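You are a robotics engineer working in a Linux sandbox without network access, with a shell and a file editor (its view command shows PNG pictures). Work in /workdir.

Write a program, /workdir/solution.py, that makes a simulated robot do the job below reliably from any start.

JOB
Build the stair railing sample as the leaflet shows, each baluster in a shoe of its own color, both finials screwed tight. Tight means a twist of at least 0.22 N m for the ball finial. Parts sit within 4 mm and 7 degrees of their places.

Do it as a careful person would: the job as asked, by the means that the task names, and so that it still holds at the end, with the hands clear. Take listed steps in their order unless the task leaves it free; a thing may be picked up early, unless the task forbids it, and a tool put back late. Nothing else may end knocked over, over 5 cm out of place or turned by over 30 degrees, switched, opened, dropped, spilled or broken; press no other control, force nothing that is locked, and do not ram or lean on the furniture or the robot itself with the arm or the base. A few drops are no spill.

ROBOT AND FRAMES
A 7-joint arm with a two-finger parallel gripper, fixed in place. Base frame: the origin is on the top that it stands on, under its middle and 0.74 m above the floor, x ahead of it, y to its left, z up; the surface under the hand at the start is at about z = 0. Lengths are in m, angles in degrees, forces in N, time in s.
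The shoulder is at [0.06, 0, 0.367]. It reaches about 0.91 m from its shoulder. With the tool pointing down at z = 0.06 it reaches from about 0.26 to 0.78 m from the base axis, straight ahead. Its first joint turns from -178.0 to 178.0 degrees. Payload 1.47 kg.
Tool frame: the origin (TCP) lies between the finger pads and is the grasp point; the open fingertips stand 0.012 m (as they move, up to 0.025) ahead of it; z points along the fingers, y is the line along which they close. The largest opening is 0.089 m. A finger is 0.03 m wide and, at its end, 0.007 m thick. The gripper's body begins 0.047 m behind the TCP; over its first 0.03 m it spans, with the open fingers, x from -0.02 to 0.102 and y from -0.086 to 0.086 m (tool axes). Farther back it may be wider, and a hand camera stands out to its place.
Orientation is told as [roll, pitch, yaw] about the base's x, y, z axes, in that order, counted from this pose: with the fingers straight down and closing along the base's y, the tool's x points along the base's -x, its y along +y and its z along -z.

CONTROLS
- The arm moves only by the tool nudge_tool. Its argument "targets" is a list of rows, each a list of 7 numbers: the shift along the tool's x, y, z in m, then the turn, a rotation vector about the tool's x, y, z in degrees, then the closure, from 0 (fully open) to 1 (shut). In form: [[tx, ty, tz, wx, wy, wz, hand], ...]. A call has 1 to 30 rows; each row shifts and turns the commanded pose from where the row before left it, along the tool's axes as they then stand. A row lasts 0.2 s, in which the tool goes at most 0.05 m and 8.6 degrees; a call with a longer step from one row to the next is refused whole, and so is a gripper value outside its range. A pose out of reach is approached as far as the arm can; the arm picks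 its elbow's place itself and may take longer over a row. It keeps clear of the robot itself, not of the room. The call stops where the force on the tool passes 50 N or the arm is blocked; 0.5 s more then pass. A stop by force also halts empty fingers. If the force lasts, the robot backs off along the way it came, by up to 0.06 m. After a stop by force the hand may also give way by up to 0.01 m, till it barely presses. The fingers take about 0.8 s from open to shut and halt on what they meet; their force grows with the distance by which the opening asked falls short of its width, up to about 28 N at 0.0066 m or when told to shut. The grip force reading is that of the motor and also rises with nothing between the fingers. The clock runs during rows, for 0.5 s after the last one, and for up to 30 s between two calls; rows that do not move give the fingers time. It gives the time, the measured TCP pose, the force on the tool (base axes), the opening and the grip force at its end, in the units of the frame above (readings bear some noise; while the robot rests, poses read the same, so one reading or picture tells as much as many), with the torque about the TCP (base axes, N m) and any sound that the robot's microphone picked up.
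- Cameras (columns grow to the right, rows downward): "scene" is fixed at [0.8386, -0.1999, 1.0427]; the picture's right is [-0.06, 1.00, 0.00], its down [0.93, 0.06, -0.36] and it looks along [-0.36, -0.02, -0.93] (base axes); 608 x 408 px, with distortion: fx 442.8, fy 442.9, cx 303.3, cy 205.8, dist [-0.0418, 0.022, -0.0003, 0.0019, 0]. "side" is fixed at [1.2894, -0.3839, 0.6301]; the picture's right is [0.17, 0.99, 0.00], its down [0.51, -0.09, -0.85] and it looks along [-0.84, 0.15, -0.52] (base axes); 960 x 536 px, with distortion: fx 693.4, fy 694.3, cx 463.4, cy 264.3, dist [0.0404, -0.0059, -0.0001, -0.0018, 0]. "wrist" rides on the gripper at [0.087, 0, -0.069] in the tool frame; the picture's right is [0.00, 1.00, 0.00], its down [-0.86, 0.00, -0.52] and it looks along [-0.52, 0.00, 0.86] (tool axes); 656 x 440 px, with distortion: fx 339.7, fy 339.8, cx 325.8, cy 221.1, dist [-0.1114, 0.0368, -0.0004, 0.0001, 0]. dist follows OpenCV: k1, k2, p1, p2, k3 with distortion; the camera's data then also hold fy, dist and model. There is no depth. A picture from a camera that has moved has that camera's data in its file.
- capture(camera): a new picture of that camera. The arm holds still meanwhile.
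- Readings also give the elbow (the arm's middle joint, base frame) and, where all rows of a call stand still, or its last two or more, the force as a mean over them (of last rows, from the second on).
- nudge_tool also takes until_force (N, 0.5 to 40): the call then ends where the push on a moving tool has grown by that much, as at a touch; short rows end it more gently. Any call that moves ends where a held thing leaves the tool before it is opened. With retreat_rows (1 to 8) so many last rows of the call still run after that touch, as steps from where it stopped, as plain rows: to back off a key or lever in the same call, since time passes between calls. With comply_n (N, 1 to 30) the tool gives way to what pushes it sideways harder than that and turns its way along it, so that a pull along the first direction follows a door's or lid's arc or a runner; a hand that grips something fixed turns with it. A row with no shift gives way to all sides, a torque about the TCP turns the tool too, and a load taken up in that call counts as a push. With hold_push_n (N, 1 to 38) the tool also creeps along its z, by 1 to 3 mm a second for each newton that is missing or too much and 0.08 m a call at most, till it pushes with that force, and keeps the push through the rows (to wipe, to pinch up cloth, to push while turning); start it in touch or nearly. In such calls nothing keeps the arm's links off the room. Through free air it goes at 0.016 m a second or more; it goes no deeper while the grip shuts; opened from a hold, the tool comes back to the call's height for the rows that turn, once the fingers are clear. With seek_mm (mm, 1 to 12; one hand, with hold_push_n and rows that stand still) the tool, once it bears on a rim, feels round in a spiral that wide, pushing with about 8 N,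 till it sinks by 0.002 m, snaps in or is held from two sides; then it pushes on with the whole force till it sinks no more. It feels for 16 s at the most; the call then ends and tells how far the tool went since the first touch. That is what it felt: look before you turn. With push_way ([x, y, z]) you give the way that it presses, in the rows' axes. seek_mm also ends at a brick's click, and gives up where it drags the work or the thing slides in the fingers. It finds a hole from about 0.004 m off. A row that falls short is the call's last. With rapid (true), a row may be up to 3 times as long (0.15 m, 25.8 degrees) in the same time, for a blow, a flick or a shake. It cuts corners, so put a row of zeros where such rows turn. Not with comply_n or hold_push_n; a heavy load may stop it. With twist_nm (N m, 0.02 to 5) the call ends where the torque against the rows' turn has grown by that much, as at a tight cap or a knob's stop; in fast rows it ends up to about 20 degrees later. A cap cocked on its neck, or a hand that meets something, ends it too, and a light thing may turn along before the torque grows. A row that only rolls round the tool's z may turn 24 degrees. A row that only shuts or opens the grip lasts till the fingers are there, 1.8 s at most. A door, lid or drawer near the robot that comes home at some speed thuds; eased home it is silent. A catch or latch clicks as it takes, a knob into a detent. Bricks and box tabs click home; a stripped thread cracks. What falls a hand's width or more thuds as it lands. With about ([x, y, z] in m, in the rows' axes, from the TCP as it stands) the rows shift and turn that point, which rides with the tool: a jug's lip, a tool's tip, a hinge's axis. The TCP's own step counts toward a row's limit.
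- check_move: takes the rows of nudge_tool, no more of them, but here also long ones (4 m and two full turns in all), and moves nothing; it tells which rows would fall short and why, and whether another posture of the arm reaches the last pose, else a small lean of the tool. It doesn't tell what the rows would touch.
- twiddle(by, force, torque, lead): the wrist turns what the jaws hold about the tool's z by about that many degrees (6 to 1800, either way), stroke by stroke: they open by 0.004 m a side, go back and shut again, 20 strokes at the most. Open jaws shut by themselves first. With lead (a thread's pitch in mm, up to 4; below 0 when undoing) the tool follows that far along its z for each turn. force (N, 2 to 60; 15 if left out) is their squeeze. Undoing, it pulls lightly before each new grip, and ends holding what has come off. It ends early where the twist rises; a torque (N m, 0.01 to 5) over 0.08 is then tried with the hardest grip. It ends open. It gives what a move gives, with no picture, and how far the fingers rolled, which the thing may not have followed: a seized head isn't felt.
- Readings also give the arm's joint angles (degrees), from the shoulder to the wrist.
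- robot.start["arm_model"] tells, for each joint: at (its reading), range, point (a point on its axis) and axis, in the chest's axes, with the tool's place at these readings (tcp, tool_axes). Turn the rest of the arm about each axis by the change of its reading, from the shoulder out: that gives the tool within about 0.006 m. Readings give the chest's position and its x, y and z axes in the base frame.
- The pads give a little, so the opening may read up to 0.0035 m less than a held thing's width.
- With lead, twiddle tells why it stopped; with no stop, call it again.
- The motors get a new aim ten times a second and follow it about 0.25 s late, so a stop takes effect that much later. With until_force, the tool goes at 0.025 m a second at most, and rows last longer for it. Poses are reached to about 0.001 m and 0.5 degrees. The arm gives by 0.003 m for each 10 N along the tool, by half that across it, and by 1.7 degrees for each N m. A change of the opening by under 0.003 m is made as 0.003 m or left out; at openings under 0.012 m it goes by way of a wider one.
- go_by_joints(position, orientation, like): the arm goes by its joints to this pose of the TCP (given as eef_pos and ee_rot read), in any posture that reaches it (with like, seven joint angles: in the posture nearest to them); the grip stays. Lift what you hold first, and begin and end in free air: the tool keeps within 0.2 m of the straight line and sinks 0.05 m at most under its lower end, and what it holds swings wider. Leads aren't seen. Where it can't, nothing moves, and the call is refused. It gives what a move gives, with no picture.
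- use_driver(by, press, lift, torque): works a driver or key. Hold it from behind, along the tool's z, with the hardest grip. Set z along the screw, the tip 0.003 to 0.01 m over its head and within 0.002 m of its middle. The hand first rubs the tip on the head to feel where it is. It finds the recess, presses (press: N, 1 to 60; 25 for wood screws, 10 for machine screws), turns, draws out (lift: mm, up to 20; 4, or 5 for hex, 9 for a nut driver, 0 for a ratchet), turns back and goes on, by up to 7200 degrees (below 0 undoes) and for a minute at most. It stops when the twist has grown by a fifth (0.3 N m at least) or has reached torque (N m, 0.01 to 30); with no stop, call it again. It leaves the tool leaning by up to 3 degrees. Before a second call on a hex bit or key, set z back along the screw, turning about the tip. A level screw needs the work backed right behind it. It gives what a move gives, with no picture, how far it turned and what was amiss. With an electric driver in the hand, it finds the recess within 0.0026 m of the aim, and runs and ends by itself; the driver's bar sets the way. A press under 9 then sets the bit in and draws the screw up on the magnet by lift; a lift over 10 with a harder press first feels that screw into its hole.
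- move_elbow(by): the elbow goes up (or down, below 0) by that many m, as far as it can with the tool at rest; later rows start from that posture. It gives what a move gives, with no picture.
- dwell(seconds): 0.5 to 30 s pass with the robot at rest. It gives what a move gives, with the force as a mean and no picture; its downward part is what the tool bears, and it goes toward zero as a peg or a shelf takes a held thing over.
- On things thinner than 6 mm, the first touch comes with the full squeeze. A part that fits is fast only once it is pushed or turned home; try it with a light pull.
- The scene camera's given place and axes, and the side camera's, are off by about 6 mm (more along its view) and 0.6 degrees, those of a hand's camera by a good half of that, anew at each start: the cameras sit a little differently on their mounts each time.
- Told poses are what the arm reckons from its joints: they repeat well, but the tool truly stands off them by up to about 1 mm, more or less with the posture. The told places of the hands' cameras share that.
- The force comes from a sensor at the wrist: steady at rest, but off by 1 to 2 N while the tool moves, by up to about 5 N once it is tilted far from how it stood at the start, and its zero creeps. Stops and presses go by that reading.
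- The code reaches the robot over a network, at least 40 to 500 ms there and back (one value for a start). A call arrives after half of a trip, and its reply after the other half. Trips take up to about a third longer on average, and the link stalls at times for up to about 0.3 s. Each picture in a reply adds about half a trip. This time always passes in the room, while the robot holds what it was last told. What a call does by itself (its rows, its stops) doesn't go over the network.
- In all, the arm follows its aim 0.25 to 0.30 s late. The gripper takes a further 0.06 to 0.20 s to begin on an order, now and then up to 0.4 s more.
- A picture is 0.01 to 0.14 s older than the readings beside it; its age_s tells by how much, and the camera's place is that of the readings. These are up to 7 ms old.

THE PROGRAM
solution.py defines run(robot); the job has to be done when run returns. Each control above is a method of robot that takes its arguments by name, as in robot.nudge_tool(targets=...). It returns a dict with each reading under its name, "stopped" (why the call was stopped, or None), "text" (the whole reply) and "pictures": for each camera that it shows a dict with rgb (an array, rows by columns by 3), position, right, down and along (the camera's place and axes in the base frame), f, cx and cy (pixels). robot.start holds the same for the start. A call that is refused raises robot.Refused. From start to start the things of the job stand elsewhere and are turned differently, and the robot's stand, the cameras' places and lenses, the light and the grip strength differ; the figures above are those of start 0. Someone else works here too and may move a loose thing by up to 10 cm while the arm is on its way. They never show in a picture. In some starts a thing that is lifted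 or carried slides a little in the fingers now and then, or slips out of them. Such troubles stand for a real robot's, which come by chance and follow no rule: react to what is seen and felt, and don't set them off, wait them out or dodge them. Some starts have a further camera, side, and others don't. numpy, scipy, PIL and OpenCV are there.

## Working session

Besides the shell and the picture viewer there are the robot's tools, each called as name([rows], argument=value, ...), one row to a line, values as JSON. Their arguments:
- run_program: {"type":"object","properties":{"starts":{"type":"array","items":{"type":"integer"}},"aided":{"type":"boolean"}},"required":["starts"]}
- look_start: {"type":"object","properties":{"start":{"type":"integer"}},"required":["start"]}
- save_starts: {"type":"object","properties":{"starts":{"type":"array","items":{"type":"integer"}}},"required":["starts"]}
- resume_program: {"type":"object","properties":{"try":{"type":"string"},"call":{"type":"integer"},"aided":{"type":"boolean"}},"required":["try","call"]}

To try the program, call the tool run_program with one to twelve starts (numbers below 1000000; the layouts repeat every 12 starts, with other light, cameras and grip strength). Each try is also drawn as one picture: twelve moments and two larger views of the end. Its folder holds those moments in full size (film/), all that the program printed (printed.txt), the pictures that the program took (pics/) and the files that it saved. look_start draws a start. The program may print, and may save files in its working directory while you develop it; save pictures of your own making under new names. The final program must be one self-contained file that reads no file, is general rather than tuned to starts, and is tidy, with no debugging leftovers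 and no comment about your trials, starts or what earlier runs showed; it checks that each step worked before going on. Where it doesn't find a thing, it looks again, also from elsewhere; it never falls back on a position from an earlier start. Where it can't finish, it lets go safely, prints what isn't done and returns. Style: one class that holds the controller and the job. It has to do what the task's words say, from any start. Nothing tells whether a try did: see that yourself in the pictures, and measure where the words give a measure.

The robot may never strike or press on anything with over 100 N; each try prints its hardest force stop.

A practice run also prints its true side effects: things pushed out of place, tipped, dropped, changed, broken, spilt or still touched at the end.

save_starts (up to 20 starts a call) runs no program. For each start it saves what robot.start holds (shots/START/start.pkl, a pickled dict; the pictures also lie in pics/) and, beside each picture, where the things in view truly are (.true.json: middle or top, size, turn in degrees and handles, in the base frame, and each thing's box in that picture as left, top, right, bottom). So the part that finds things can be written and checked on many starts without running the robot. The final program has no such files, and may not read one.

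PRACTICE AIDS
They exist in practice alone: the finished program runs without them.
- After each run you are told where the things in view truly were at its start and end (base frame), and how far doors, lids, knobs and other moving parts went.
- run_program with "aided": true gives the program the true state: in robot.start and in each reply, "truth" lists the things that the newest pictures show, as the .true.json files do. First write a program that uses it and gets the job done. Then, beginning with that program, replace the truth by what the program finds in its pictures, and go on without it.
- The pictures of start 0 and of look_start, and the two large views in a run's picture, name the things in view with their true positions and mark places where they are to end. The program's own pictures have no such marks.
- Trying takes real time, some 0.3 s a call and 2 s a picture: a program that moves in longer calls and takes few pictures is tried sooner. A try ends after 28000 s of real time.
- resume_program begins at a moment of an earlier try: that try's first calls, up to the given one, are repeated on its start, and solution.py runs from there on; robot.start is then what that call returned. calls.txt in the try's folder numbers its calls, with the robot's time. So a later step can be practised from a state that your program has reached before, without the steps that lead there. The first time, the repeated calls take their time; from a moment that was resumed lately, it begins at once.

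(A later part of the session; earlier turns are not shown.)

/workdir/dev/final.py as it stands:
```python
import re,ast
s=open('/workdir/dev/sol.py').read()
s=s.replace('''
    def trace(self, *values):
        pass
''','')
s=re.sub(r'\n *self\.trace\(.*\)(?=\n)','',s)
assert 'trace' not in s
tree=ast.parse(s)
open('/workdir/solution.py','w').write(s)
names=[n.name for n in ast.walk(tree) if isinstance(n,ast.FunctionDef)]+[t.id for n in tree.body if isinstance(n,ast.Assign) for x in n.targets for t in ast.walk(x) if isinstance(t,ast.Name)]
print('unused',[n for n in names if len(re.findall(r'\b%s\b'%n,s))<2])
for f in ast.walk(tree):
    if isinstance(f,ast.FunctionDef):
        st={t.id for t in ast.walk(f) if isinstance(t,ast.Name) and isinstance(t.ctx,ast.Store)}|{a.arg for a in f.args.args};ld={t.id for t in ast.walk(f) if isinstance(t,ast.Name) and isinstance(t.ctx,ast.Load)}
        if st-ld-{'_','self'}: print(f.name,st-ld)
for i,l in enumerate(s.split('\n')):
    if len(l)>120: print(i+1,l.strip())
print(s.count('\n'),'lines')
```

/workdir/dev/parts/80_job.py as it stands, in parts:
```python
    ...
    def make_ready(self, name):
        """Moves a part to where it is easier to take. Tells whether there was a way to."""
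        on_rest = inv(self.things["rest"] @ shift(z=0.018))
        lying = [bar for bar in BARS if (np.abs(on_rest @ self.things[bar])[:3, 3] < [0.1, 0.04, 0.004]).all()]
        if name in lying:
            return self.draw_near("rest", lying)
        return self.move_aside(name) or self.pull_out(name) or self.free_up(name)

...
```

```bash
cd /workdir/dev; cat parts/70_handle.py
```

```text
    # ------------------------------------------------------------ choosing grips

    def tightness(self, name, frames, grips, taking):
        """For a thing at each frame and each grip: a cost for lack of room on the way in and out, and for bumps."""
        kind, width, solids = kind_of(name), width_of(name, grips[0]), solids_of(self.others(name))
        tools = frames[:, None] @ grips
        loaded = loaded_path(name, tools, taking)
        room = np.where(tools[..., 2, 2] < 0.05, 0.02, 0)
        for paths, spheres, allowance in (
                (loaded[:, :, :1], hand_spheres(width), 0),
                (empty_path(tools), hand_spheres(width + (PLAY if taking else LETTING_GO)), 0),
                (loaded[:, :, 1:], hand_spheres(width), 0),
                (loaded[:, :, 1:] @ inv(grips)[:, None], thing_spheres(kind, np.eye(4)), 0.009 * taking)):
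            free = room > ROOM
            room[free] = np.minimum(room[free], clearance(paths[free], spheres, solids, 0.02).min(1) + allowance)
        return np.where(room > ROOM, 0.004 / np.maximum(room, ROOM), np.inf) + self.bumpiness(tools)

    def bumpiness(self, tools):
        """A cost for tool poses like those at which the fingers have met something before."""
        return sum(2 * (norm(tools[..., :3, 3] - bump[:3, 3], axis=-1) < 0.02)
                   * (np.abs(tools[..., :3, 1] @ bump[:3, 1]) > 0.9) for bump in self.bumps)

    def reaches(self, name, tools, load, taking, keep):
        """The arm's ways to take or put a thing at these tool poses: index, the posture to come from, cost."""
        legs = empty_path(tools), loaded_path(name, tools, taking)
        index, joints, strain = ways(np.concatenate(legs[::-1] if taking else legs, 1), self.others(name), load, keep)
        return index, joints, strain + self.effort(joints, 0.2)

    def rate(self, name, frames, grips, families, taking):
        """The cost of each grip on a thing at the best of these frames; grips of one family share their postures."""
        tight, costs = self.tightness(name, frames, grips, taking), np.full(len(grips), np.inf)
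        rows, columns = np.nonzero(np.isfinite(tight))
        _, first, group = np.unique(np.c_[rows, families[columns]], axis=0, return_index=True, return_inverse=True)
        index, _, strain = self.reaches(name, frames[rows[first]] @ grips[columns[first]],
                                        hand_spheres(width_of(name, grips[0])), taking, 12)
        best = np.full(len(first), np.inf)
        np.minimum.at(best, index, strain)
        np.minimum.at(costs, columns, best[group.ravel()] + tight[rows, columns])
        return costs

    def options(self, name, frames, grip, taking):
        """Some good ways to use one grip on a thing at one of these frames: index, the posture to come from, cost."""
        tight = self.tightness(name, frames, grip[None], taking)[:, 0]
        free = np.flatnonzero(np.isfinite(tight))
        load, keep = loaded_hand(name, grip), 2000 // (len(free) + 1)
        index, joints, strain = self.reaches(name, frames[free] @ grip, load, taking, keep)
        costs = strain + tight[free[index]]
        good = self.rng.permutation(np.flatnonzero(costs < costs.min(initial=99) + 4))[:250]
        return free[index[good]], joints[good], costs[good]

    def choose_grip(self, name, grips, targets):
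        """The cost, the grip and the first posture for bringing a thing to one of the targets, and whether
        it can be carried there steadily enough."""
        (grips, costs, families), sides = grips, [variants(name, self.things[name]), variants(name, targets)]
        costs, found = np.where(fitting(name, grips), costs, np.inf), [(np.inf, None, None, False)]
        for frames, taking in zip(sides, (True, False)):
            left = np.isfinite(costs)
            if left.any():
                costs[left] += self.rate(name, frames, grips[left], families[left], taking)
        for best in np.argsort(costs)[:min(np.isfinite(costs).sum(), 6)]:
            way, starts, first = self.options(name, sides[0], grips[best], True)
            _, ends, second = self.options(name, sides[1], grips[best], False)
            total = first[:, None] + second + sway(starts[:, None], ends)
            for start in np.argsort(total.min(1))[:60:20] if total.size else ():
                grip = SYMMETRIES[kind_of(name)][way[start]] @ grips[best]
                if name not in SMALL or self.is_steady(name, grip, starts[start], ends[np.argmin(total[start])]):
                    self.trace("grip", name, costs[best], families[best])
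                    return costs[best], grip, starts[start], True
                found.append((costs[best], grip, starts[start], False))
        return cheapest(found)

    def is_steady(self, name, grip, start, end):
        """Whether a thing that is taken from the first posture can be carried to the second without swaying it."""
        lifted = follow(start[None], loaded_path(name, self.things[name] @ grip, True)[-1:], 8)[0][0]
        return bool(clear_way(lifted, end, self.others(name), loaded_hand(name, grip), name))

    # ------------------------------------------------------------ taking and putting

    def confirm(self, name):
        """Follows a thing in the latest picture, and tells if that shows enough of it. Raises if it has gone."""
        before = self.things[name]
        score, share, frame = self.refit(name, before, ON_TOP)
        if name in (*BARS, "rail", "rest") and before[2, 3] < TREAD_TOP:
            score, share, frame = self.refit(name, lengthwise([self.view], name, frame, self.screens(name)), ON_TOP)
        self.trace("seen", name, score, share, untwist(inv(before) @ frame))
        if share < (0.33 if name == "tread" else 0.2):
            return False
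        distance, angle = gap(before, frame)
        if score < SEEN or distance > 0.008 or angle > 10:
            self.lose(name, before[:3, 3])
            raise RuntimeError(f"the {name} is not where it was")
        self.set_frame(name, frame)
        return True

    def approach(self, name, grip, posture, width=None):
        """Goes to a thing with parted fingers, seeing on the way that it is still there."""
        self.width, self.fetched = width or width_of(name, grip), False
        self.set_opening(self.width + PLAY)
        if not self.go(posture):
            raise RuntimeError(f"there is no clear way to the {name}")
        self.glide(self.things[name] @ grip @ shift(z=-0.06))
        self.capture()
        self.confirm(name)
        goal = self.things[name] @ grip
        self.settle(goal @ shift(z=-0.025))
        if self.glide(goal, pace=0.005, until_force=6) and gap(self.tool, goal)[0] > 0.0015:
            self.bumps.append(goal)
            self.lose_around(name, self.tool[:3, 3])
            raise RuntimeError(f"the hand met something on its way to the {name}")
        self.nudge([STILL])

    def pinch(self, name, under=0.007, over=0.003):
        """Shuts the fingers, which have to halt within these limits of the width."""
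        self.set_opening(0)
        if not -under < self.opening - self.width < over + 0.004 * (name in BARS):
            self.bumps.append(self.tool)
            self.lose_around(name, self.tool[:3, 3])
            raise RuntimeError(f"the fingers did not close on the {name}")

    def sight_held(self, views):
        """How the held thing shows in the hand, and by how far that differs from when it was last sighted."""
        name, frame, points = self.held, self.tool @ self.sighted, SHAPES[kind_of(self.held)].faces[:, 0]
        if name not in BARS:
            frame = detect_held(views[-1], name, frame, self.tool, self.screens(name))
        elif len(views) > 2:
            frame = detect_tip(views, name, frame, self.tool)
        sighted = inv(self.tool) @ frame
        return sighted, norm(carry(sighted, points) - carry(self.sighted, points), axis=1).max()

    def check_hold(self, views):
        """Makes sure that the thing is still in the hand, and follows it if it has slid there."""
        if self.slipped():
            raise RuntimeError(f"the {self.held} is not between the fingers")
        sighted, moved = self.sight_held(views)
        self.trace("hold", moved * 1e3, untwist(sighted @ inv(self.sighted)))
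        if moved > (0.002 if self.held in BARS else 0.0015):
            self.hold, self.sighted = sighted @ inv(self.sighted) @ self.hold, sighted

    def grasp(self, name, grip, posture):
        self.approach(name, grip, posture)
        self.pinch(name)
        miss = untwist(inv(self.tool) @ self.things.pop(name) @ grip)
        self.held = name
        self.hold = self.sighted = twist(miss * [1, 0, 1, 0, 1, 0]) @ inv(grip)
        # A small difference is the camera's bias, which stays the same while the thing is held.
        self.sighted, moved = self.sight_held([self.capture()])
        self.trace("gripped", miss, untwist(self.sighted @ inv(self.hold)))
        if moved > 0.0035:
            self.hold = self.sighted

    def take(self, name, grip, posture):
        self.grasp(name, grip, posture)
        if self.glide(*loaded_path(name, self.tool, True)[1::2], pace=0.01):
            raise RuntimeError(f"the arm was stopped while lifting the {name}")
        self.check_hold([self.capture()])

    def bring(self, targets, watching=True):
        """Carries what is held to just above the best of these targets, and returns that target."""
        name, targets = self.held, variants(self.held, targets)
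        for _ in range(8):
            index, ends, costs = self.options(name, targets, inv(self.hold), False)
            if not len(index):
                break
            order = np.argsort(costs + sway(self.joints, ends))
            best = next((k for k in order[:96:8] if clear_way(self.joints, ends[k], self.things, self.load(), name)),
                        order[0])
            target, planned, views = targets[index[best]], self.hold, []
            if not self.go(ends[best]) or not self.can_glide(loaded_path(name, target @ inv(planned), False)[::-1]):
                continue
            while gap(planned, self.hold)[1] < 3:
                stops = loaded_path(name, target @ inv(self.hold), False)[:0:-1]
                self.settle(stops[min(len(views), len(stops) - 1)])
                if len(views) == len(stops):
                    return target
                views.append(self.capture())
                if watching:
                    self.check_hold(views)
        raise RuntimeError(f"the {name} cannot be put there as it is held")

    def lower(self, height, force):
        """Lowers the tool till it is just past a height or meets something."""
        self.glide(shift(z=height - self.tool[2, 3] - 0.003) @ self.tool, pace=0.003, until_force=force)

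    def let_go(self, frame):
        name, self.held = self.held, None
        self.set_opening(max(self.width + LETTING_GO, self.opening + 0.004))
        self.set_frame(name, frame)
        self.glide(empty_path(self.tool)[-1], pace=0.01)

    def free_places(self, name, resting):
        """A few frames for a thing, lying in this way, that have room around them and are easy to reach.

        A finial is stood up near its post, far from the table's edges, and on this side of the tread.
        """
        spots, body, table = self.spots(0.03, 0.07, name), thing_spheres(kind_of(name), np.eye(4)), self.things["table"]
        upright, start = resting[2, 2] > 0.9 and name != "rail", self.things.get(name, self.tool)
        headings = [0] if upright else np.arange(0, 180 if name in BARS or resting[2, 2] > 0.9 else 360, 30)
        frames = pose(None, spots)[:, None] @ turn(2, headings) @ resting
        room = np.minimum(clearance(frames, body, solids_of({**self.others("table", name), **self.reserved}), 0.09),
                          from_edge(table, carry(frames, body[:, :3])).min(-1))
        cost = 2 * np.maximum(np.abs(norm(spots[:, :2] - SHOULDER[:2], axis=1) - 0.42) - 0.1, 0)
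        cost += 0.5 * norm(spots - start[:3, 3], axis=1) - (from_edge(table, spots) if name in FINIALS else 0)
        worth, chosen = 3 * room + 0.01 * frames[..., :3, 2] @ start[:3, 2], []
        if upright and name in FINIALS:
            tread, worth = self.things["tread"], 9 * np.minimum(room, 0.04)
            cost += 0.5 * norm(spots[:, :2] - (tread @ PLACES[name])[:2, 3], axis=1)
            cost += hidden(start[:3, 3], spots + 0.01 * EZ, solids_of({"tread": tread}))
        for frame in frames[room > 0.02][np.argsort((cost[:, None] - worth)[room > 0.02])]:
            near = [one for one in chosen if norm(frame[:3, 3] - one[:3, 3]) < 0.1]
            if len(chosen) < 12 and len(near) < 4 and all(np.dot(gap(frame, one), [17, 0.025]) > 1 for one in near):
                chosen.append(frame)
        return np.reshape(chosen, (-1, 4, 4))

    def stages(self, name):
        """Sets of frames in which a part can be set down out of the way, the best set first."""
        kind = kind_of(name)
        if name in BARS and "rest" in self.things:
            slots = self.things["rest"] @ shift(np.linspace(-0.075, 0.075, 7)) @ RESTING[kind][0][0]
            solids = solids_of(self.others("table", "rest", name))
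            yield slots[clearance(slots, thing_spheres(kind, np.eye(4)), solids) > 0.018]
        for resting in STAGES[kind]:
            if name == "rail" and resting[2, 2] < 0.5 < self.things.get(name, np.eye(4))[2, 2]:
                return    # only a rail that has fallen over is stood on its end
            frames = self.free_places(name, resting)
            if name in FINIALS and resting[2, 2] < 0.9 and len(frames):
                index = self.options(name, variants(name, frames), RAISING_GRIP, True)[0]
                frames = frames[np.unique(index // len(SYMMETRIES[kind]))]
            yield from np.split(frames, [2, 4, 7] if name in FINIALS else [5])

    def set_down(self, targets, watching=True):
        target = self.bring(targets, watching)
        self.lower((target @ inv(self.hold))[2, 3], 3 if self.held in FINIALS else 8)
        self.let_go(target)

    def stage(self, name, steadily=False):
        """Moves a thing to a free place where it is easy to take anew, and stands it upright if it can."""
        for grips in MOVING_GRIPS[kind_of(name)]:
            for targets in self.stages(name):
                cost, grip, posture, steady = self.choose_grip(name, grips, targets)
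                if steady or np.isfinite(cost) and not steadily:
                    self.take(name, grip, posture)
                    self.set_down(targets)
                    return True
        return False

    def rough_grip(self, name, points):
        """The best grip, with its posture and width, by which a thing of this outline can be drawn out backwards."""
        found = [(np.inf, None, None, None)]
        solids = solids_of({**self.others(name), "table": self.things["table"] @ shift(y=WALL_MARGIN)})
        for tools, costs, width in rough_grips(points):
            hand, paths = hand_spheres(width + PLAY), empty_path(tools)
            room = clearance(paths, hand, solids).min(1)
            free = np.flatnonzero(room > ROOM)
            index, joints, strain = ways(paths[free], self.others(name), hand, 6)
            costs = (costs + 0.004 / np.maximum(room, ROOM) + self.bumpiness(tools))[free[index]]
            found += zip(costs + strain + self.effort(joints, 0.2), inv(self.things[name]) @ tools[free[index]],
                         joints, [width] * len(index))
        return cheapest(found)[1:]

    def pull_out(self, name):
        """Gets a part out of a tight spot from whichever side is free. It may turn as the fingers close on it."""
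        points = carry(self.things[name], SHAPES[kind_of(name)].edges[:, 0])
        grip, posture, width = self.rough_grip(name, points)
        if grip is None:
            return False
        self.trace("rough", name, width * 1e3, (self.things[name] @ grip)[:3, 2])
        self.approach(name, grip, posture, width)
        self.pinch(name, width - 0.008, 0.008)
        frame = self.things.pop(name)
        self.held, self.width = name, self.opening
        self.hold = self.sighted = inv(self.tool) @ frame
        if self.glide(shift(z=0.001) @ empty_path(self.tool)[-1], pace=0.005, until_force=15):
            raise RuntimeError(f"the arm was stopped while drawing the {name} out")
        hovering = shift(*-frame[:2, 3], 0.003 - points[:, 2].min()) @ frame
        self.set_down(self.free_places(name, hovering), watching=False)
        self.lose(name, self.things[name][:3, 3])
        self.find(name, fallen=True)
        return True

    # ------------------------------------------------------------ sliding

    def slides(self, name, riders, moves):
        """The frames along those of these moves (x, y, degrees) that meet nothing and end on the table."""
        start, steps = self.things[name], moves[:, None] * np.linspace(0, 1, 7)[:, None]
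        frames = start @ shift(steps[..., 0], steps[..., 1]) @ turn(2, steps[..., 2])
        spheres = np.vstack([thing_spheres(kind_of(part), inv(start) @ self.things[part]) for part in [name, *riders]])
        room = clearance(frames, spheres, solids_of(self.others("table", name, *riders)))
        ends = carry(inv(self.things["table"]) @ frames[:, -1], spheres[:, :3])
        on_table = (np.abs(ends[..., :2]) < TABLE_HALF - 0.02).all((1, 2))
        return frames[(room.min(1) > np.minimum(room[:, 0] - 0.002, 0.012)) & on_table]

    def slide_grip(self, name, riders, frames):
        """The cost, the grip and the first posture for dragging a thing through these frames."""
        (grips, costs, _), hand = SLIDING_GRIPS[name], hand_spheres(WIDTH[name] + PLAY)
        grips = (turn(2, [0, 180])[:, None] @ grips).reshape(-1, 4, 4)
        entry = empty_path(frames[0] @ grips)
        paths = np.concatenate([empty_path(frames[-1] @ grips)[:, ::-1], frames[-2:0:-1] @ grips[:, None], entry], 1)
        room = np.minimum(clearance(paths, hand, solids_of(self.others(name, *riders))).min(1),
                          clearance(entry, hand, solids_of(self.things)).min(1))
        if name == "tread":
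            # It is too heavy to be turned in the fingers, so it is pulled by the post that has the longer way.
            lengths = norm((frames[-1] @ grips - frames[0] @ grips)[:, :3, 3], axis=1)
            room[lengths < lengths.mean()] = -1
        free = np.flatnonzero(room > ROOM)
        index, joints, strain = ways(paths[free], self.things, hand, 12)
        if not len(index):
            return np.inf, None, None
        costs = np.resize(costs, len(grips)) + 0.004 / np.maximum(room, ROOM) + self.bumpiness(entry[:, 0])
        total = costs[free[index]] + strain + self.effort(joints, 0.5)
        best = np.argmin(total)
        return total[best], grips[free[index[best]]], joints[best]

    def slide(self, name, riders, paths):
        """Drags a thing, with what lies on it, along the first of these paths that the arm can follow."""
        for path in paths:
            cost, grip, posture = self.slide_grip(name, riders, path)
            self.trace("slide", name, untwist(inv(path[0]) @ path[-1]), cost)
            if cost < 16:
                break
        else:
            return False
        self.approach(name, grip, posture)
        if name == "rail":
            options = {"hold_push_n": 14, "push_way": (-self.tool[2, :3]).tolist()}
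            self.press(14, 8)
        else:
            options = {"until_force": 25}
            self.pinch(name)
        start = self.tool
        self.glide(*path[1:] @ inv(path[0]) @ start, pace=0.008, **options)
        self.nudge([STILL])
        move = self.tool @ inv(start)
        move = shift(*self.tool[:2, 3]) @ turn(2, heading(move)) @ shift(*-start[:2, 3])
        for part in [name, *riders]:
            self.set_frame(part, move @ self.things[part])
        self.set_opening(self.width + PLAY)
        self.glide(empty_path(self.tool)[-1], pace=0.01)
        view, place = self.look_at(name, self.things[name]), self.things[name][:3, 3]
        for part in [name, *riders, *self.parts_near(thing_spheres(name, self.things[name]), 0.01)]:
            self.lose(part, place)
        self.views.append(view)
        self.find_missing()
        return True

    def draw_near(self, name, parts):
        """Slides the rest or the rail to where the first of these parts is easy to take, and the others too."""
        steps, start = np.arange(-0.15, 0.151, 0.03), self.things[name]
        riders, turns = (parts, np.arange(-90, 91, 15)) if name == "rest" else ([], [0])
        paths = self.slides(name, riders, grid(steps, steps, turns))
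        costs = np.array([np.dot(gap(start, path[-1]), [0.4, 0.0007]) for path in paths])
        solids = solids_of(self.others("table", name, *parts))
        for part, weight in zip(parts, (2, 0.5, 0.5, 0.5)):
            grips, grip_costs, _ = GRIPS[kind_of(part)]
            grips = variants(part, inv(start) @ self.things[part]) @ grips[np.argmin(grip_costs)]
            tools = paths[:, -1:] @ grips[np.argsort(grips[:, 2, 2])[:2]]
            reach = norm(carry(tools, -WRIST_TO_TCP[None] * EZ)[..., 0, :] - SHOULDER, axis=-1)
            room = clearance(empty_path(tools)[:, :, ::3], hand_spheres(WIDTH[kind_of(part)] + PLAY), solids).min(2)
            costs += weight * (np.maximum(reach, 0.6) + 0.1 * (room < 0.015)).min(1)
        paths = [path for path in paths[np.argsort(costs)[:40]] if np.dot(gap(start, path[-1]), [100, 0.1]) > 1]
        if name == "rest":
            self.rest_stops.append(start)
        return self.slide(name, riders, paths)

    def crowding(self, treads):
        """For each place of the tread: by how much the robot's own stand would be in the way of the work."""
        fingers = np.c_[grid([-0.064, 0.064], [-0.055, 0, 0.055], [0.09]), np.full(6, 0.015)]
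        room = clearance(treads, fingers, solids_of({"stand": self.things["stand"]}))
        posts = norm(carry(treads, np.outer([-POST_X, POST_X], EX))[..., :2] - SHOULDER[:2], axis=-1).min(-1)
        return np.maximum(0.012 - room, 0) + np.maximum(0.2 - posts, 0)

    def make_room(self):
        """Draws the tread a little away from the robot's stand where it has to, but not out of its place."""
        start = self.things["tread"]
        pivot = shift(-0.09 * np.sign(carry(inv(start), SHOULDER[None])[0, 0]))
        steps = grid(np.arange(-0.04, 0.041, 0.005), np.arange(-24, 25, 2))[:, None] * np.linspace(0, 1, 7)[:, None]
        paths = start @ pivot @ shift(steps[..., 0]) @ turn(2, steps[..., 1]) @ inv(pivot)
        paths = paths[[np.less(gap(self.tread_start, path[-1]), [0.041, 25]).all() for path in paths]]
        gains = self.crowding(start) - self.crowding(paths[:, -1])
        paths = paths[np.argsort(-gains)[:min((gains > 0.006).sum(), 5)]]
        if not len(paths):
            return
        self.reserved = {"moved tread": paths[0, -1]}
        for part in self.parts_near(np.vstack([thing_spheres("tread", frame) for frame in paths[0]]), 0.035):
            self.stage(part)
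        if self.slide("tread", [], paths) and self.crowding(self.things["tread"]) < self.crowding(start) - 0.005:
            self.make_room()

    def restore_rest(self):
        """Slides the emptied rest back to where it lay, by its earlier stops where the straight way is not free."""
        for _ in range(12):
            for count, stop in enumerate(self.rest_stops):
                move = inv(self.things["rest"]) @ stop
                moves = np.array([*move[:2, 3], (heading(move) + 90) % 180 - 90]) + grid(
                    [0, -0.015, 0.015], [0, -0.015, 0.015], [0])
                if norm(moves[0] / [0.025, 0.025, 12]) < 1:
                    del self.rest_stops[count:]
                    break
                if self.slide("rest", [], self.slides("rest", [], moves)):
                    break
            else:
                return
```

```bash
cd /workdir/dev; cat parts/60_control.py; cat dbg.py; cat lg.sh at.sh
```

```text
# ---------------------------------------------------------------- the controller and the job

SURE, SEEN, LIKELY = 1.2, 0.7, 0.45    # likenesses: beyond doubt, enough from close by, worth a closer look
EASY = 13                              # the cost up to which a grip is used as it is
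TIGHT = 0.33                           # N m, well above the twist that the job asks for
ROOM = 0.0015                          # m, the least gap that a grip leaves to other things
WALL_MARGIN = 0.012                    # m, the wall behind the table is taken to be this much nearer than it shows
HEADROOM = 0.85                        # m, the hand stays below the room's cameras
STILL = np.zeros(6)
# For each kind: from how far above its place it is lowered by feel, and how far above it counts as seated.
SEATS = {"shoe": (0.006, 0.0013), "twisted": (0.041, 0.01), "knuckle": (0.041, 0.01), "rail": (0.043, 0.0025),
         "finial": (0.015, 0.0093)}
# For each kind: the ways in which it may be set down on the table, the best first.
STAGES = {kind: [RESTING[kind][way][0] for way in ways] for kind, ways in (
    ("shoe", (0, 2)), ("twisted", (1,)), ("knuckle", (1,)), ("rail", (0, 4)), ("finial", (1, 0)))}


class RailingBuilder:
    """Keeps track of the things, drives the arm among them, and builds the railing step by step.

    A step that does not work raises RuntimeError; the job then gets clear, looks again and repeats it.
    """

    def __init__(self, robot):
        self.robot = robot
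        self.rng = np.random.default_rng(0)
        self.things = {"stand": np.eye(4)}
        self.placed, self.rest_stops, self.tread_start = [], [], None
        self.held, self.hold, self.sighted, self.fetched = None, None, None, False
        self.views, self.cells, self.unseen, self.last_seen = [], None, None, {}
        self.bumps, self.balks, self.reserved = [], [], {}
        self.closure, self.width = 0.0, 0.0
        self.mount, self.mount_doubt, self.cast = np.eye(4), 0.005, None
        self.note(robot.start)
        self.view = self.wrist_view(robot.start["pictures"]["wrist"])
        self.eye = inv(self.tool) @ self.view.camera

    # ------------------------------------------------------------ moving

    def note(self, reply):
        """Takes in the readings of a reply. Returns why the call was stopped, if it was."""
        self.opening, self.joints = reply["opening"], np.radians(reply["joint angles"])
        self.tool = pose(Rotation.from_euler("xyz", reply["ee_rot"], degrees=True).as_matrix() @ DOWN[:3, :3],
                         reply["eef_pos"])
        return reply["stopped"]

    def nudge(self, rows, **options):
        return self.note(self.robot.nudge_tool(
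            targets=[[*map(float, row), float(self.closure)] for row in rows], **options))

    def rows_through(self, targets, pace):
        rows, here = [], self.tool
        for target in targets:
            distance, angle = gap(here, target)
            count = int(max(distance / pace, angle / (250 * pace))) + 1
            frames = [blend(here, target, k / count) for k in range(count + 1)]
            rows += [untwist(inv(a) @ b) * [1, 1, 1, *[180 / np.pi] * 3] for a, b in zip(frames, frames[1:])]
            here = target
        return rows

    def can_glide(self, targets):
        """Whether the arm, as it stands, could move the tool straight through these poses."""
        rows = [[*map(float, row), float(self.closure)] for row in self.rows_through(targets, 0.02)[:30]]
        if "short by" in self.robot.check_move(targets=rows)["text"]:
            self.balks.append(self.joints)
            return False
        return True

    def glide(self, *targets, pace=0.02, **options):
        """Straight moves of the tool through these poses. Returns why the arm stopped, if it did."""
        rows = self.rows_through(targets, pace) + ([] if options else [STILL])
        for start in range(0, len(rows), 30):
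            stopped = self.nudge(rows[start:start + 30], **options)
            if stopped:
                return stopped
        return None

    def settle(self, target):
        """Brings the tool to a pose nearby, as exactly as the arm can."""
        for share in (1, 0.7, 0.6):
            distance, angle = gap(self.tool, target)
            care = {"until_force": 10} if distance > 0.005 else {}
            if (distance > 0.0005 or angle > 0.3) and self.glide(blend(self.tool, target, share), pace=0.015, **care):
                self.lose_around(None, self.tool[:3, 3])
                raise RuntimeError("the arm was stopped")
        if gap(self.tool, target)[0] > 0.003:
            self.balks.append(self.joints)
            raise RuntimeError("the arm fell short")

    def press(self, force, rows, **options):
        """Lets the tool creep downwards till it pushes with this force."""
        self.nudge([STILL] * rows, hold_push_n=force, push_way=(-self.tool[2, :3]).tolist(), **options)

    def slipped(self):
        return self.held and self.opening < self.width - 0.007

    def set_opening(self, opening):
        closure = float(np.clip(1 - opening / FULL_OPENING, 0, 1))
        if abs(closure - self.closure) > 0.005:
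            self.closure = closure
            self.nudge([STILL])

    def others(self, *names):
        return {name: frame for name, frame in self.things.items() if name not in names}

    def load(self):
        """The spheres of the hand and of what it holds."""
        hand = hand_spheres(self.opening)
        return np.vstack([hand, thing_spheres(kind_of(self.held), self.hold)]) if self.held else hand

    def effort(self, joints, weight):
        """A cost for postures that are far away, or like those that the arm has balked at."""
        return weight * travel(joints, self.joints) + sum(3 * (travel(joints, balk) < 0.7) for balk in self.balks)

    def go(self, goal):
        """Goes to a posture, planning anew where the arm leaves the way. Tells whether it got there."""
        for _ in range(4):
            stops = clear_way(self.joints, goal, self.things, self.load(), self.held, self.rng)
            if not stops:
                break
            kept = all(self.swing(start, end) for start, end in zip([self.joints] + stops, stops))
            if kept or np.less(gap(self.tool, forward(goal)[0]), [0.01, 3]).all():
                self.nudge([STILL])
                return True
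        self.balks.append(goal)
        return False

    def swing(self, start, end):
        """A straight joint move, in halves where it is too curved for one call. Tells whether the arm kept to it.

        A part is carried slowly, since one that slipped out would roll on at the speed of the hand.
        """
        tools, span = forward(np.linspace(start, end, 5)[1:])[0], np.abs(end - start).max()
        angles = Rotation.from_matrix(tools[-1, :3, :3] @ DOWN[:3, :3].T).as_euler("xyz", degrees=True)
        if near_chord(start, end) and (span < 0.6 or not self.held):
            stopped = self.glide(*tools, pace=0.016) if self.held else None
            try:
                if not stopped and np.abs(self.joints - end).max() > (0.06 if self.held else 0.002):
                    stopped = self.note(self.robot.go_by_joints(
                        position=tools[-1, :3, 3].tolist(), orientation=angles.tolist(), like=np.degrees(end).tolist()))
            except self.robot.Refused:
                if span > 0.25 and not self.held:
                    return self.swing(start, (start + end) / 2) and self.swing((start + end) / 2, end)
                stopped = self.glide(tools[-1])
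            if self.slipped() or stopped and "robot's body" not in stopped:
                self.lose_around(None, self.tool[:3, 3])
                raise RuntimeError("the arm was stopped on its way")
            return not stopped and np.abs(self.joints - end).max() < 0.5
        return self.swing(start, (start + end) / 2) and self.swing((start + end) / 2, end)

    # ------------------------------------------------------------ seeing

    def hand_outline(self, margin):
        hand = hand_spheres(self.opening)
        return np.c_[carry(self.tool, hand[:, :3]), hand[:, 3] + margin]

    def wrist_view(self, picture):
        return make_view(picture, self.hand_outline(self.mount_doubt), self.mount, self.cast)

    def room_view(self, picture):
        links = forward(self.joints)[1]
        arm = [(*carry(links[int(link)], np.array([middle]))[0], radius) for link, *middle, radius in ARM]
        return make_view(picture, np.vstack([self.hand_outline(0.01), arm, thing_spheres("stand", np.eye(4))]))

    def capture(self):
        self.view = self.wrist_view(self.robot.capture(camera="wrist")["pictures"]["wrist"])
        return self.view

    def screens(self, *names):
        """The solids that may hide these things."""
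        things = self.others("table", *names)
        if self.held in names:
            side = shift(0, self.width / 2, fingertip(self.opening))
            things.update({"left finger": self.tool @ side, "right finger": self.tool @ turn(2, 180) @ side})
        elif self.held:
            things[self.held] = self.tool @ self.hold
        return solids_of(things)

    def in_sight(self, cameras, points, solids):
        """Which points each of these places of the hand camera would show."""
        frame = cv2.erode(self.view.open, np.ones((41, 41), np.uint8))
        sight = points - cameras[:, None, :3, 3]
        pixels = project(self.view, carry(inv(cameras), points), np.eye(4))
        return ((read(frame, pixels) > 0) & (dot(sight, sight) < 0.56 ** 2) & (unit(sight)[..., 2] < -0.55)
                & ~hidden(cameras[:, None, :3, 3], points, solids))

    def look(self, points, weights, distance, names=(), unlike=(), normals=None):
        """Takes a picture from a place nearby that shows the most of these points, unlike earlier views."""
        count = 500
        targets = points[self.rng.choice(len(points), count, p=weights / weights.sum())]
        if np.ptp(points, axis=0).max() < distance:
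            targets[:] = np.average(points, 0, weights)
        azimuth, roll = self.rng.uniform(0, 360, (2, count))
        cameras = (pose(None, targets) @ turn(2, azimuth) @ turn(1, 180 - self.rng.uniform(0, 50, count))
                   @ turn(2, roll) @ turn(0, -6) @ shift(z=-distance * self.rng.uniform(0.9, 1.3, count)))
        tools = cameras @ inv(self.eye)
        free = clearance(tools, self.load(), solids_of(self.things)) > 0.025
        cameras, tools = cameras[free], tools[free]
        facing = 1 if normals is None else np.abs(dot(unit(cameras[:, None, :3, 3] - points), normals))
        shown = facing * self.in_sight(cameras, points, self.screens(*names)) @ weights
        cost = 12 * (1 - shown / shown.max(initial=1e-9))
        for view in unlike:
            cost += 2 * np.maximum(np.einsum("nij,ij->n", cameras[:, :3, :3], view.camera[:3, :3]) - 1, 0)
        for batch in np.array_split(np.argsort(cost), 4):
            index, joints, strain = ways(tools[batch, None], self.things, self.load(), 100)
            total = cost[batch[index]] + strain ** 2 / 2 + self.effort(joints, 1.5)
            if len(index) and self.go(joints[np.argmin(total)]):
                break
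        return self.capture()

    def look_at(self, name, frame, unlike=()):
        faces = SHAPES[kind_of(name)].faces[:40]
        points, normals = carry(frame, faces[:, 0]), faces[:, 1] @ frame[:3, :3].T
        distance = max(0.2, 1.1 * norm(np.ptp(points, axis=0)))
        return self.look(points, np.ones(40), distance, [name], unlike, normals if name in (*BARS, "rail") else None)

    def refit(self, name, frame, slack):
        """Fits a thing to the latest picture. Returns its agreement, its share in view and its pose."""
        solids = self.screens(name)
        frame = fit([self.view], name, frame, middle_of(name, frame), slack, solids, reaches=(7, 4, 3, 2, 1.5, 1.5))[0]
        return *match([self.view], name, frame, solids)[:2], frame

    def set_frame(self, name, frame):
        """Notes where a thing is; the parts that are built in follow the tread."""
        self.things[name] = frame
        if "tread" in self.things:
            self.things.update({part: self.things["tread"] @ PLACES[part] for part in self.placed})
import sys,time,pickle
sys.path.insert(0,'/workdir/dev')
from w import *
import sol
np.set_printoptions(precision=4,suppress=True,linewidth=200)
LOG=open('log.txt','w')
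def say(*a):
    print(*[('%.2f'%x if isinstance(x,float) else (x*1000).round(1) if isinstance(x,np.ndarray) else x) for x in a],file=LOG,flush=True)
class Spy:
    """logs every call"""
    def __init__(s,r): s.r=r;s.start=r.start;s.Refused=r.Refused;s.n=0;s.truth=None;s.last=r.start
    def __getattr__(s,k):
        def f(**a):
            s.n+=1
            try: r=getattr(s.r,k)(**a)
            except Exception as e: say('  #%d %s REFUSED %s'%(s.n,k,e),{x:np.round(y,3).tolist() for x,y in a.items() if x!='targets'},'from',s.last['joint angles']);raise
            if r.get('truth'): s.truth=r['truth']
            o={x:y for x,y in a.items() if x not in('targets','position','orientation','like','camera')}
            if k=='check_move' and 'short by' in r['text']: say('  CHECK',r['text'][:200])
            if k!='capture' and k!='check_move':
                s.last=r
                say('  #%d %s t%.0f p%s r%s F%s M%s op%.4f %s %s'%(s.n,k[:3],r['time_s'],r['eef_pos'],r['ee_rot'],r['contact_force'],r['moment'],r['opening'],o or '',r.get('stopped') or ''))
                extra=[l for l in r['text'].split('\n') if not l.split(':')[0] in('time_s','eef_pos','ee_rot','contact_force','moment','opening','finger_force','joint angles','elbow','chest position','chest axes','mean force','stops so far',"joints allow a turn about the tool's z of")]
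                if k=='go_by_joints' and np.abs(np.subtract(a['like'],r['joint angles'])).max()>8: extra.append('POSTURE OFF %s'%np.subtract(r['joint angles'],a['like']).round(0))
                if extra: say('     TEXT',' | '.join(extra)[:500])
            return r
        return f
KEYS=('last_seen','balks','bumps','reserved','things','placed','rest_stops','tread_start','held','hold','sighted','closure','width','mount','mount_doubt','cast','eye','cells','unseen','rng','tool','joints','opening')
class Dev(RailingBuilder):
    def __init__(s,robot):
        if 'wrist' not in robot.start.get('pictures',{}): robot.start['pictures']=robot.capture(camera='wrist')['pictures']
        s.log=[];s.offs={};s.snaps={};super().__init__(Spy(robot))
    def wrist_view(s,p):
        s.log.append(dict(p={**p,'rgb':cv2.imencode('.png',p['rgb'])[1]},tool=s.tool,opening=s.opening,things=dict(s.things),held=s.held,hold=s.hold,mount=s.mount,cast=s.cast,n=s.robot.n,joints=s.joints,truth=s.robot.truth))
        say('  pic',len(s.log)-1)
        return super().wrist_view(p)
    def capture(s):
        v=super().capture()
        th=dict(s.things)
        if s.held: th[s.held]=s.tool@s.hold
        for n,F in th.items():
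            key={'rail':'handrail','rest':'baluster rest','tread':'stair tread'}.get(n) or ('finial' if 'finial' in n else n.split()[0]+' shoe' if 'shoe' in n else n.split()[0]+' '+kind_of(n) if 'bar' in n else None)
            T=s.tr(key) if key else []
            if not T: continue
            c=carry(F,np.array([[0,0,{'shoe':.01,'rail':.014,'finial':.0235,'tread':.098,'rest':.006}.get(kind_of(n),0)]]))[0]
            t=min(T,key=lambda t:norm(c-t[0]));d=t[0]-c
            if n==s.held: say('  TRUEHOLD',n,s.tool[:3,:3].T@d,'tilt',t[2],'est %.0f'%np.degrees(np.arccos(min(F[2,2],1))),'yaw',t[1],'est %.0f'%heading(F))
            elif norm(d)>.004 and (len(T)>1 or 'finial' not in n or norm(d)<.02) and norm(d-s.offs.get(n,0))>.002: s.offs[n]=d;say('  OFF',n,d,'tilt',t[2])
        return v
    def trace(s,*a): say(*a,'#%d'%s.robot.n) if a[0]=='TROUBLE' else say('*',*a)
    def install(s,n): say('INSTALL',n,'call',s.robot.n,'cpu %.0f'%time.process_time());s.snap();super().install(n);n==s.stop_after and next(iter(()))
    stop_after=''
    def snap(s): s.snaps[s.robot.n]=pickle.dumps({k:getattr(s,k) for k in KEYS});pickle.dump(s.snaps,open('snaps.pkl','wb'))
    def restore(s,run,n):
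        for k,v in pickle.loads(pickle.load(open(f'/workdir/runs/{run}/snaps.pkl','rb'))[n]).items(): setattr(s,k,v)
        s.robot.n=n
    def dump(s):
        for k in range(0,len(s.log),40): pickle.dump(s.log[k:k+40],open('log_%02d.pkl'%(k//40),'wb'))
    def cheat(s,lay):
        W=world_from_truth(layout(lay),1);W['first finial'],W['second finial']=W.pop('left finial'),W.pop('right finial');s.things=W
        T=W['tread'];V=[];pts=carry(T,grid(np.linspace(-.17,.17,12),[-.05,0,.05],[.031]))
        for k in range(4): V.append(s.look(pts,np.ones(len(pts)),.24,['tread'],V))
        T,M=fit(V,'tread',T,T,ON_TOP,s.screens('tread'),[.004]*3+[.008]*3,(10,7,5,3,2,1.5,1.5));s.things['tread']=T
        s.mount,s.mount_doubt,s.cast=M,.002,np.median([v.cast for v in V],0);s.eye=s.eye@M
    def save_state(s,name): pickle.dump({k:getattr(s,k) for k in('things','placed','held','hold','closure','mount','mount_doubt','cast','eye')},open(f'/workdir/dev/state_{name}.pkl','wb'));say('STATE',name,'at call',s.robot.n)
    def load_state(s,name):
        for k,v in pickle.load(open(f'/workdir/dev/state_{name}.pkl','rb')).items(): setattr(s,k,v)
    def tr(b,key): return [(t['centre'],t['yaw'],t.get('tilt')) for t in b.robot.truth or [] if all(k in t['name'] for k in key.split())]

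class Faulty(Dev):
    """drops things on the way"""
    chance={'shoe':.6,'finial':.3,'rail':.8,'twisted':.0,'knuckle':.0}
    def __init__(s,robot):
        s.left=None;s.dropped={};super().__init__(robot);s.frng=np.random.default_rng(int(abs(robot.start['pictures']['wrist']['f'])*1000))
    def take(s,name,grip,posture):
        s.left=None;super().take(name,grip,posture)
        if s.dropped.get(name,0)<1 and s.frng.random()<s.chance[kind_of(name)]: s.left=s.frng.uniform(0,.35)
    def nudge(s,rows,**o):
        if s.held and s.left is not None and not o and s.closure==1:
            for k,row in enumerate(rows):
                s.left-=norm(row[:3])
                if s.left<0:
                    s.left=None;s.dropped[s.held]=s.dropped.get(s.held,0)+1;c=1-(s.opening+.012)/FULL_OPENING
                    s.note(s.robot.nudge_tool(targets=[[*map(float,r),1. if i<k-1 else c] for i,r in enumerate(rows[:k+3])]))
                    say('INJECT',s.held,s.tool[:3,3]);super().nudge([STILL]);s.after=s.held
                    return 'the held thing left the tool'
        return super().nudge(rows,**o)
#!/bin/bash
# lg.sh RUN  -> compact trouble summary
for d in /workdir/runs/$1*; do echo "== $(basename $d) $(grep -E '^END' $d/log.txt) $(tail -1 $d/printed.txt | cut -c1-150)"; grep -E "^TROUB|^INJECT" $d/log.txt | sed -E "s/TROUBLE the arm was stopped on its way/slip/; s/TROUBLE (the )?/| /; s/INJECT ([a-z ]*).*/| >\1/" | tr '\n' ' '; echo; done
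#!/bin/bash
# at.sh RUN CALL before after [width]
f=/workdir/runs/$1/log.txt; n=$(grep -nE "#$2( |$)" $f | head -1 | cut -d: -f1); sed -n "$((n-$3)),$((n+$4))p" $f | grep -v "TEXT stopped in row" | sed -E 's/ M\[[^]]*\]//; s/, /,/g; s/  +/ /g' | cut -c1-${5:-130}
```

```bash
cd /workdir/dev; sed -i 's/\[:3, 3\] < \[0.1, 0.04, 0.004\]/[:3, 3] < [0.12, 0.04, 0.004]/' parts/80_job.py; sh build.sh; python3 final.py; cp -r parts parts_046; cd /workdir; python3 -c "import solution"; head -20 solution.py
```

```text
unused ['run', '__init__']
2200 lines
"""Builds the stair railing sample: shoes, balusters, handrail and finials, in the leaflet's order.

Everything is found by fitting the parts' known shapes to camera pictures. The arm's postures and
ways are planned against a box model of what was found, and every step is checked by sight or touch.
"""
from types import SimpleNamespace

import cv2
import numpy as np
from numpy.linalg import inv, norm
from scipy.optimize import least_squares
from scipy.spatial.transform import Rotation


# ---------------------------------------------------------------- poses

EX, EZ = np.eye(3)[[0, 2]]


def pose(rotation=None, position=(0, 0, 0)):
```

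run_program(starts=[96,97,103,106])

```text
start 96: the program ran to its end; ended at 1849 s after 795 calls; force stops 0; side effects: none; picture: runs/046_start96/film.png
truly, at the start (base frame, m): black baluster shoe middle [0.394, 0.029, 0.01], turned -143.0 degrees; black twisted baluster middle [0.573, -0.509, 0.018], turned 144.0 degrees; gold baluster shoe middle [0.244, -0.059, 0.01], turned 163.0 degrees; gold knuckle baluster middle [0.615, -0.54, 0.018], turned 144.0 degrees; silver baluster shoe middle [0.315, 0.054, 0.01], turned -40.0 degrees; silver twisted baluster middle [0.658, -0.57, 0.018], turned 144.0 degrees; copper baluster shoe middle [0.381, -0.059, 0.01], turned -144.0 degrees; copper knuckle baluster middle [0.531, -0.479, 0.018], turned 144.0 degrees; oak handrail middle [0.572, -0.232, 0.014], turned -52.0 degrees; ball finial middle [0.403, -0.16, 0.018], turned 27.0 degrees; ball finial middle [0.14, -0.349, 0.018], turned -165.0 degrees
truly, at the end (base frame, m): black baluster shoe middle [0.411, -0.336, 0.037], turned -139.0 degrees; black twisted baluster middle [0.411, -0.336, 0.088], turned -49.0 degrees; gold baluster shoe middle [0.375, -0.294, 0.037], turned 130.0 degrees; gold knuckle baluster middle [0.375, -0.294, 0.088], turned -49.0 degrees; silver baluster shoe middle [0.339, -0.251, 0.037], turned -49.0 degrees; silver twisted baluster middle [0.338, -0.251, 0.088], turned 131.0 degrees; copper baluster shoe middle [0.302, -0.209, 0.037], turned -139.0 degrees; copper knuckle baluster middle [0.302, -0.209, 0.088], turned 131.0 degrees; oak handrail middle [0.357, -0.273, 0.17], turned -49.0 degrees; ball finial middle [0.449, -0.38, 0.208], turned -57.0 degrees; ball finial middle [0.264, -0.165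, 0.208], turned 89.0 degrees; stair tread middle [0.356, -0.272, 0.098], turned 131.0 degrees
Trouble: the arm was stopped while lifting the silver shoe.
The railing is built.

start 97: the program ran to its end; ended at 2390 s after 1271 calls; force stops 0; side effects: baluster is still touched; picture: runs/046_start97/film.png
truly, at the start (base frame, m): black baluster shoe middle [0.529, -0.011, 0.01], turned -3.0 degrees; black twisted baluster middle [0.627, -0.449, 0.018], turned 151.0 degrees; gold baluster shoe middle [0.504, 0.044, 0.01], turned 110.0 degrees; gold knuckle baluster middle [0.672, -0.474, 0.018], turned 151.0 degrees; silver baluster shoe middle [0.198, 0.044, 0.01], turned 21.0 degrees; silver twisted baluster middle [0.718, -0.499, 0.018], turned 151.0 degrees; copper baluster shoe middle [0.649, -0.094, 0.01], turned -56.0 degrees; copper knuckle baluster middle [0.581, -0.424, 0.018], turned 151.0 degrees; oak handrail middle [0.544, -0.138, 0.014], turned 128.0 degrees; ball finial middle [0.379, 0.129, 0.018], turned 135.0 degrees; ball finial middle [0.295, -0.311, 0.018], turned -61.0 degrees; stair tread middle [0.453, -0.217, 0.098], turned 133.0 degrees
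truly, at the end (base frame, m): black baluster shoe middle [0.511, -0.278, 0.037], turned -46.0 degrees; black twisted baluster middle [0.626, -0.476, 0.019], turned 41.0 degrees; gold baluster shoe middle [0.473, -0.238, 0.037], turned 133.0 degrees; gold knuckle baluster middle [0.698, -0.454, 0.018], turned -143.0 degrees; silver baluster shoe middle [0.435, -0.196, 0.037], turned -47.0 degrees; silver twisted baluster middle [0.74, -0.423, 0.018], turned -144.0 degrees; copper baluster shoe middle [0.397, -0.155, 0.037], turned 43.0 degrees; copper knuckle baluster middle [0.612, -0.52, 0.018], turned -138.0 degrees; oak handrail middle [0.544, -0.138, 0.014], turned 128.0 degrees; ball finial middle [0.379, 0.129, 0.018], turned 135.0 degrees; ball finial middle [0.295, -0.311, 0.018], turned -61.0 degrees; baluster rest middle [0.676, -0.468, 0.006], turned -143.0 degrees; railing leaflet middle [0.492, -0.655, 0.133], turned 130.0 degrees; stair tread middle [0.453, -0.217, 0.098], turned 133.0 degrees
Trouble: the arm was stopped on its way.
Trouble: the arm was stopped on its way.
Trouble: the black bar is not where it was.
Trouble: the black bar is not where it was.
Trouble: the black bar is not where it was.
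Trouble: the hand met something on its way to the rest.
Trouble: there is no grip on the black bar.
Trouble: the hand met something on its way to the rest.
Trouble: there is no grip on the black bar.
Trouble: the hand met something on its way to the rest.
Trouble: the hand met something on its way to the rest.
Not done: the black bar is not built in; the gold bar is not built in; the silver bar is not built in; the copper bar is not built in; the rail is not built in; the first finial is not built in; the second finial is not built in; the baluster rest is not back in its place.

start 103: the program ran to its end; ended at 2220 s after 1038 calls; force stops 0; side effects: none; picture: runs/046_start103/film.png
truly, at the start (base frame, m): black baluster shoe middle [0.24, 0.14, 0.01], turned 10.0 degrees; black twisted baluster middle [0.617, -0.476, 0.018], turned 156.0 degrees; gold baluster shoe middle [0.307, -0.035, 0.01], turned 158.0 degrees; gold knuckle baluster middle [0.664, -0.497, 0.018], turned 156.0 degrees; silver baluster shoe middle [0.406, 0.013, 0.01], turned -26.0 degrees; silver twisted baluster middle [0.712, -0.519, 0.018], turned 156.0 degrees; copper baluster shoe middle [0.175, -0.073, 0.01], turned -97.0 degrees; copper knuckle baluster middle [0.569, -0.455, 0.018], turned 156.0 degrees; oak handrail middle [0.566, -0.198, 0.014], turned -43.0 degrees; ball finial middle [0.286, 0.047, 0.018], turned 169.0 degrees; ball finial middle [0.116, -0.215, 0.018], turned 89.0 degrees; stair tread middle [0.393, -0.258, 0.098], turned 135.0 degrees
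truly, at the end (base frame, m): black baluster shoe middle [0.451, -0.318, 0.037], turned 45.0 degrees; black twisted baluster middle [0.452, -0.318, 0.088], turned -45.0 degrees; gold baluster shoe middle [0.412, -0.278, 0.037], turned 134.0 degrees; gold knuckle baluster middle [0.412, -0.278, 0.088], turned -46.0 degrees; silver baluster shoe middle [0.373, -0.238, 0.037], turned -45.0 degrees; silver twisted baluster middle [0.373, -0.238, 0.088], turned -45.0 degrees; copper baluster shoe middle [0.333, -0.199, 0.037], turned -134.0 degrees; copper knuckle baluster middle [0.333, -0.199, 0.088], turned -45.0 degrees; oak handrail middle [0.392, -0.259, 0.17], turned -45.0 degrees; ball finial middle [0.492, -0.359, 0.208], turned -7.0 degrees; ball finial middle [0.293, -0.157, 0.208], turned -165.0 degrees; stair tread middle [0.392, -0.258, 0.098], turned 135.0 degrees
Trouble: the fingers did not close on the black shoe.
Trouble: the hand met something on its way to the rest.
Trouble: the arm was stopped on its way.
The railing is built.

start 106: the program ran to its end; ended at 1775 s after 811 calls; force stops 0; side effects: none; picture: runs/046_start106/film.png
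truly, at the start (base frame, m): black baluster shoe middle [0.296, -0.251, 0.01], turned -6.0 degrees; black twisted baluster middle [-0.139, -0.448, 0.018], turned 12.0 degrees; gold baluster shoe middle [0.375, -0.049, 0.01], turned -101.0 degrees; gold knuckle baluster middle [-0.19, -0.459, 0.018], turned 12.0 degrees; silver baluster shoe middle [0.288, 0.078, 0.01], turned -78.0 degrees; silver twisted baluster middle [-0.241, -0.47, 0.018], turned 12.0 degrees; copper baluster shoe middle [0.379, -0.14, 0.01], turned -27.0 degrees; copper knuckle baluster middle [-0.089, -0.437, 0.018], turned 12.0 degrees; oak handrail middle [0.163, -0.291, 0.014], turned 51.0 degrees; ball finial middle [0.182, 0.061, 0.018], turned -90.0 degrees; ball finial middle [0.367, 0.055, 0.018], turned -147.0 degrees
truly, at the end (base frame, m): black baluster shoe middle [0.052, -0.242, 0.037], turned 32.0 degrees; black twisted baluster middle [0.052, -0.242, 0.088], turned -148.0 degrees; gold baluster shoe middle [0.099, -0.213, 0.037], turned -149.0 degrees; gold knuckle baluster middle [0.1, -0.213, 0.088], turned -149.0 degrees; silver baluster shoe middle [0.147, -0.184, 0.037], turned -149.0 degrees; silver twisted baluster middle [0.148, -0.184, 0.088], turned -149.0 degrees; copper baluster shoe middle [0.196, -0.154, 0.037], turned -148.0 degrees; copper knuckle baluster middle [0.196, -0.155, 0.088], turned -148.0 degrees; oak handrail middle [0.124, -0.198, 0.17], turned 31.0 degrees; ball finial middle [0.245, -0.125, 0.208], turned 18.0 degrees; ball finial middle [0.002, -0.272, 0.208], turned 23.0 degrees; stair tread middle [0.124, -0.199, 0.098], turned 31.0 degrees
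The railing is built.
```

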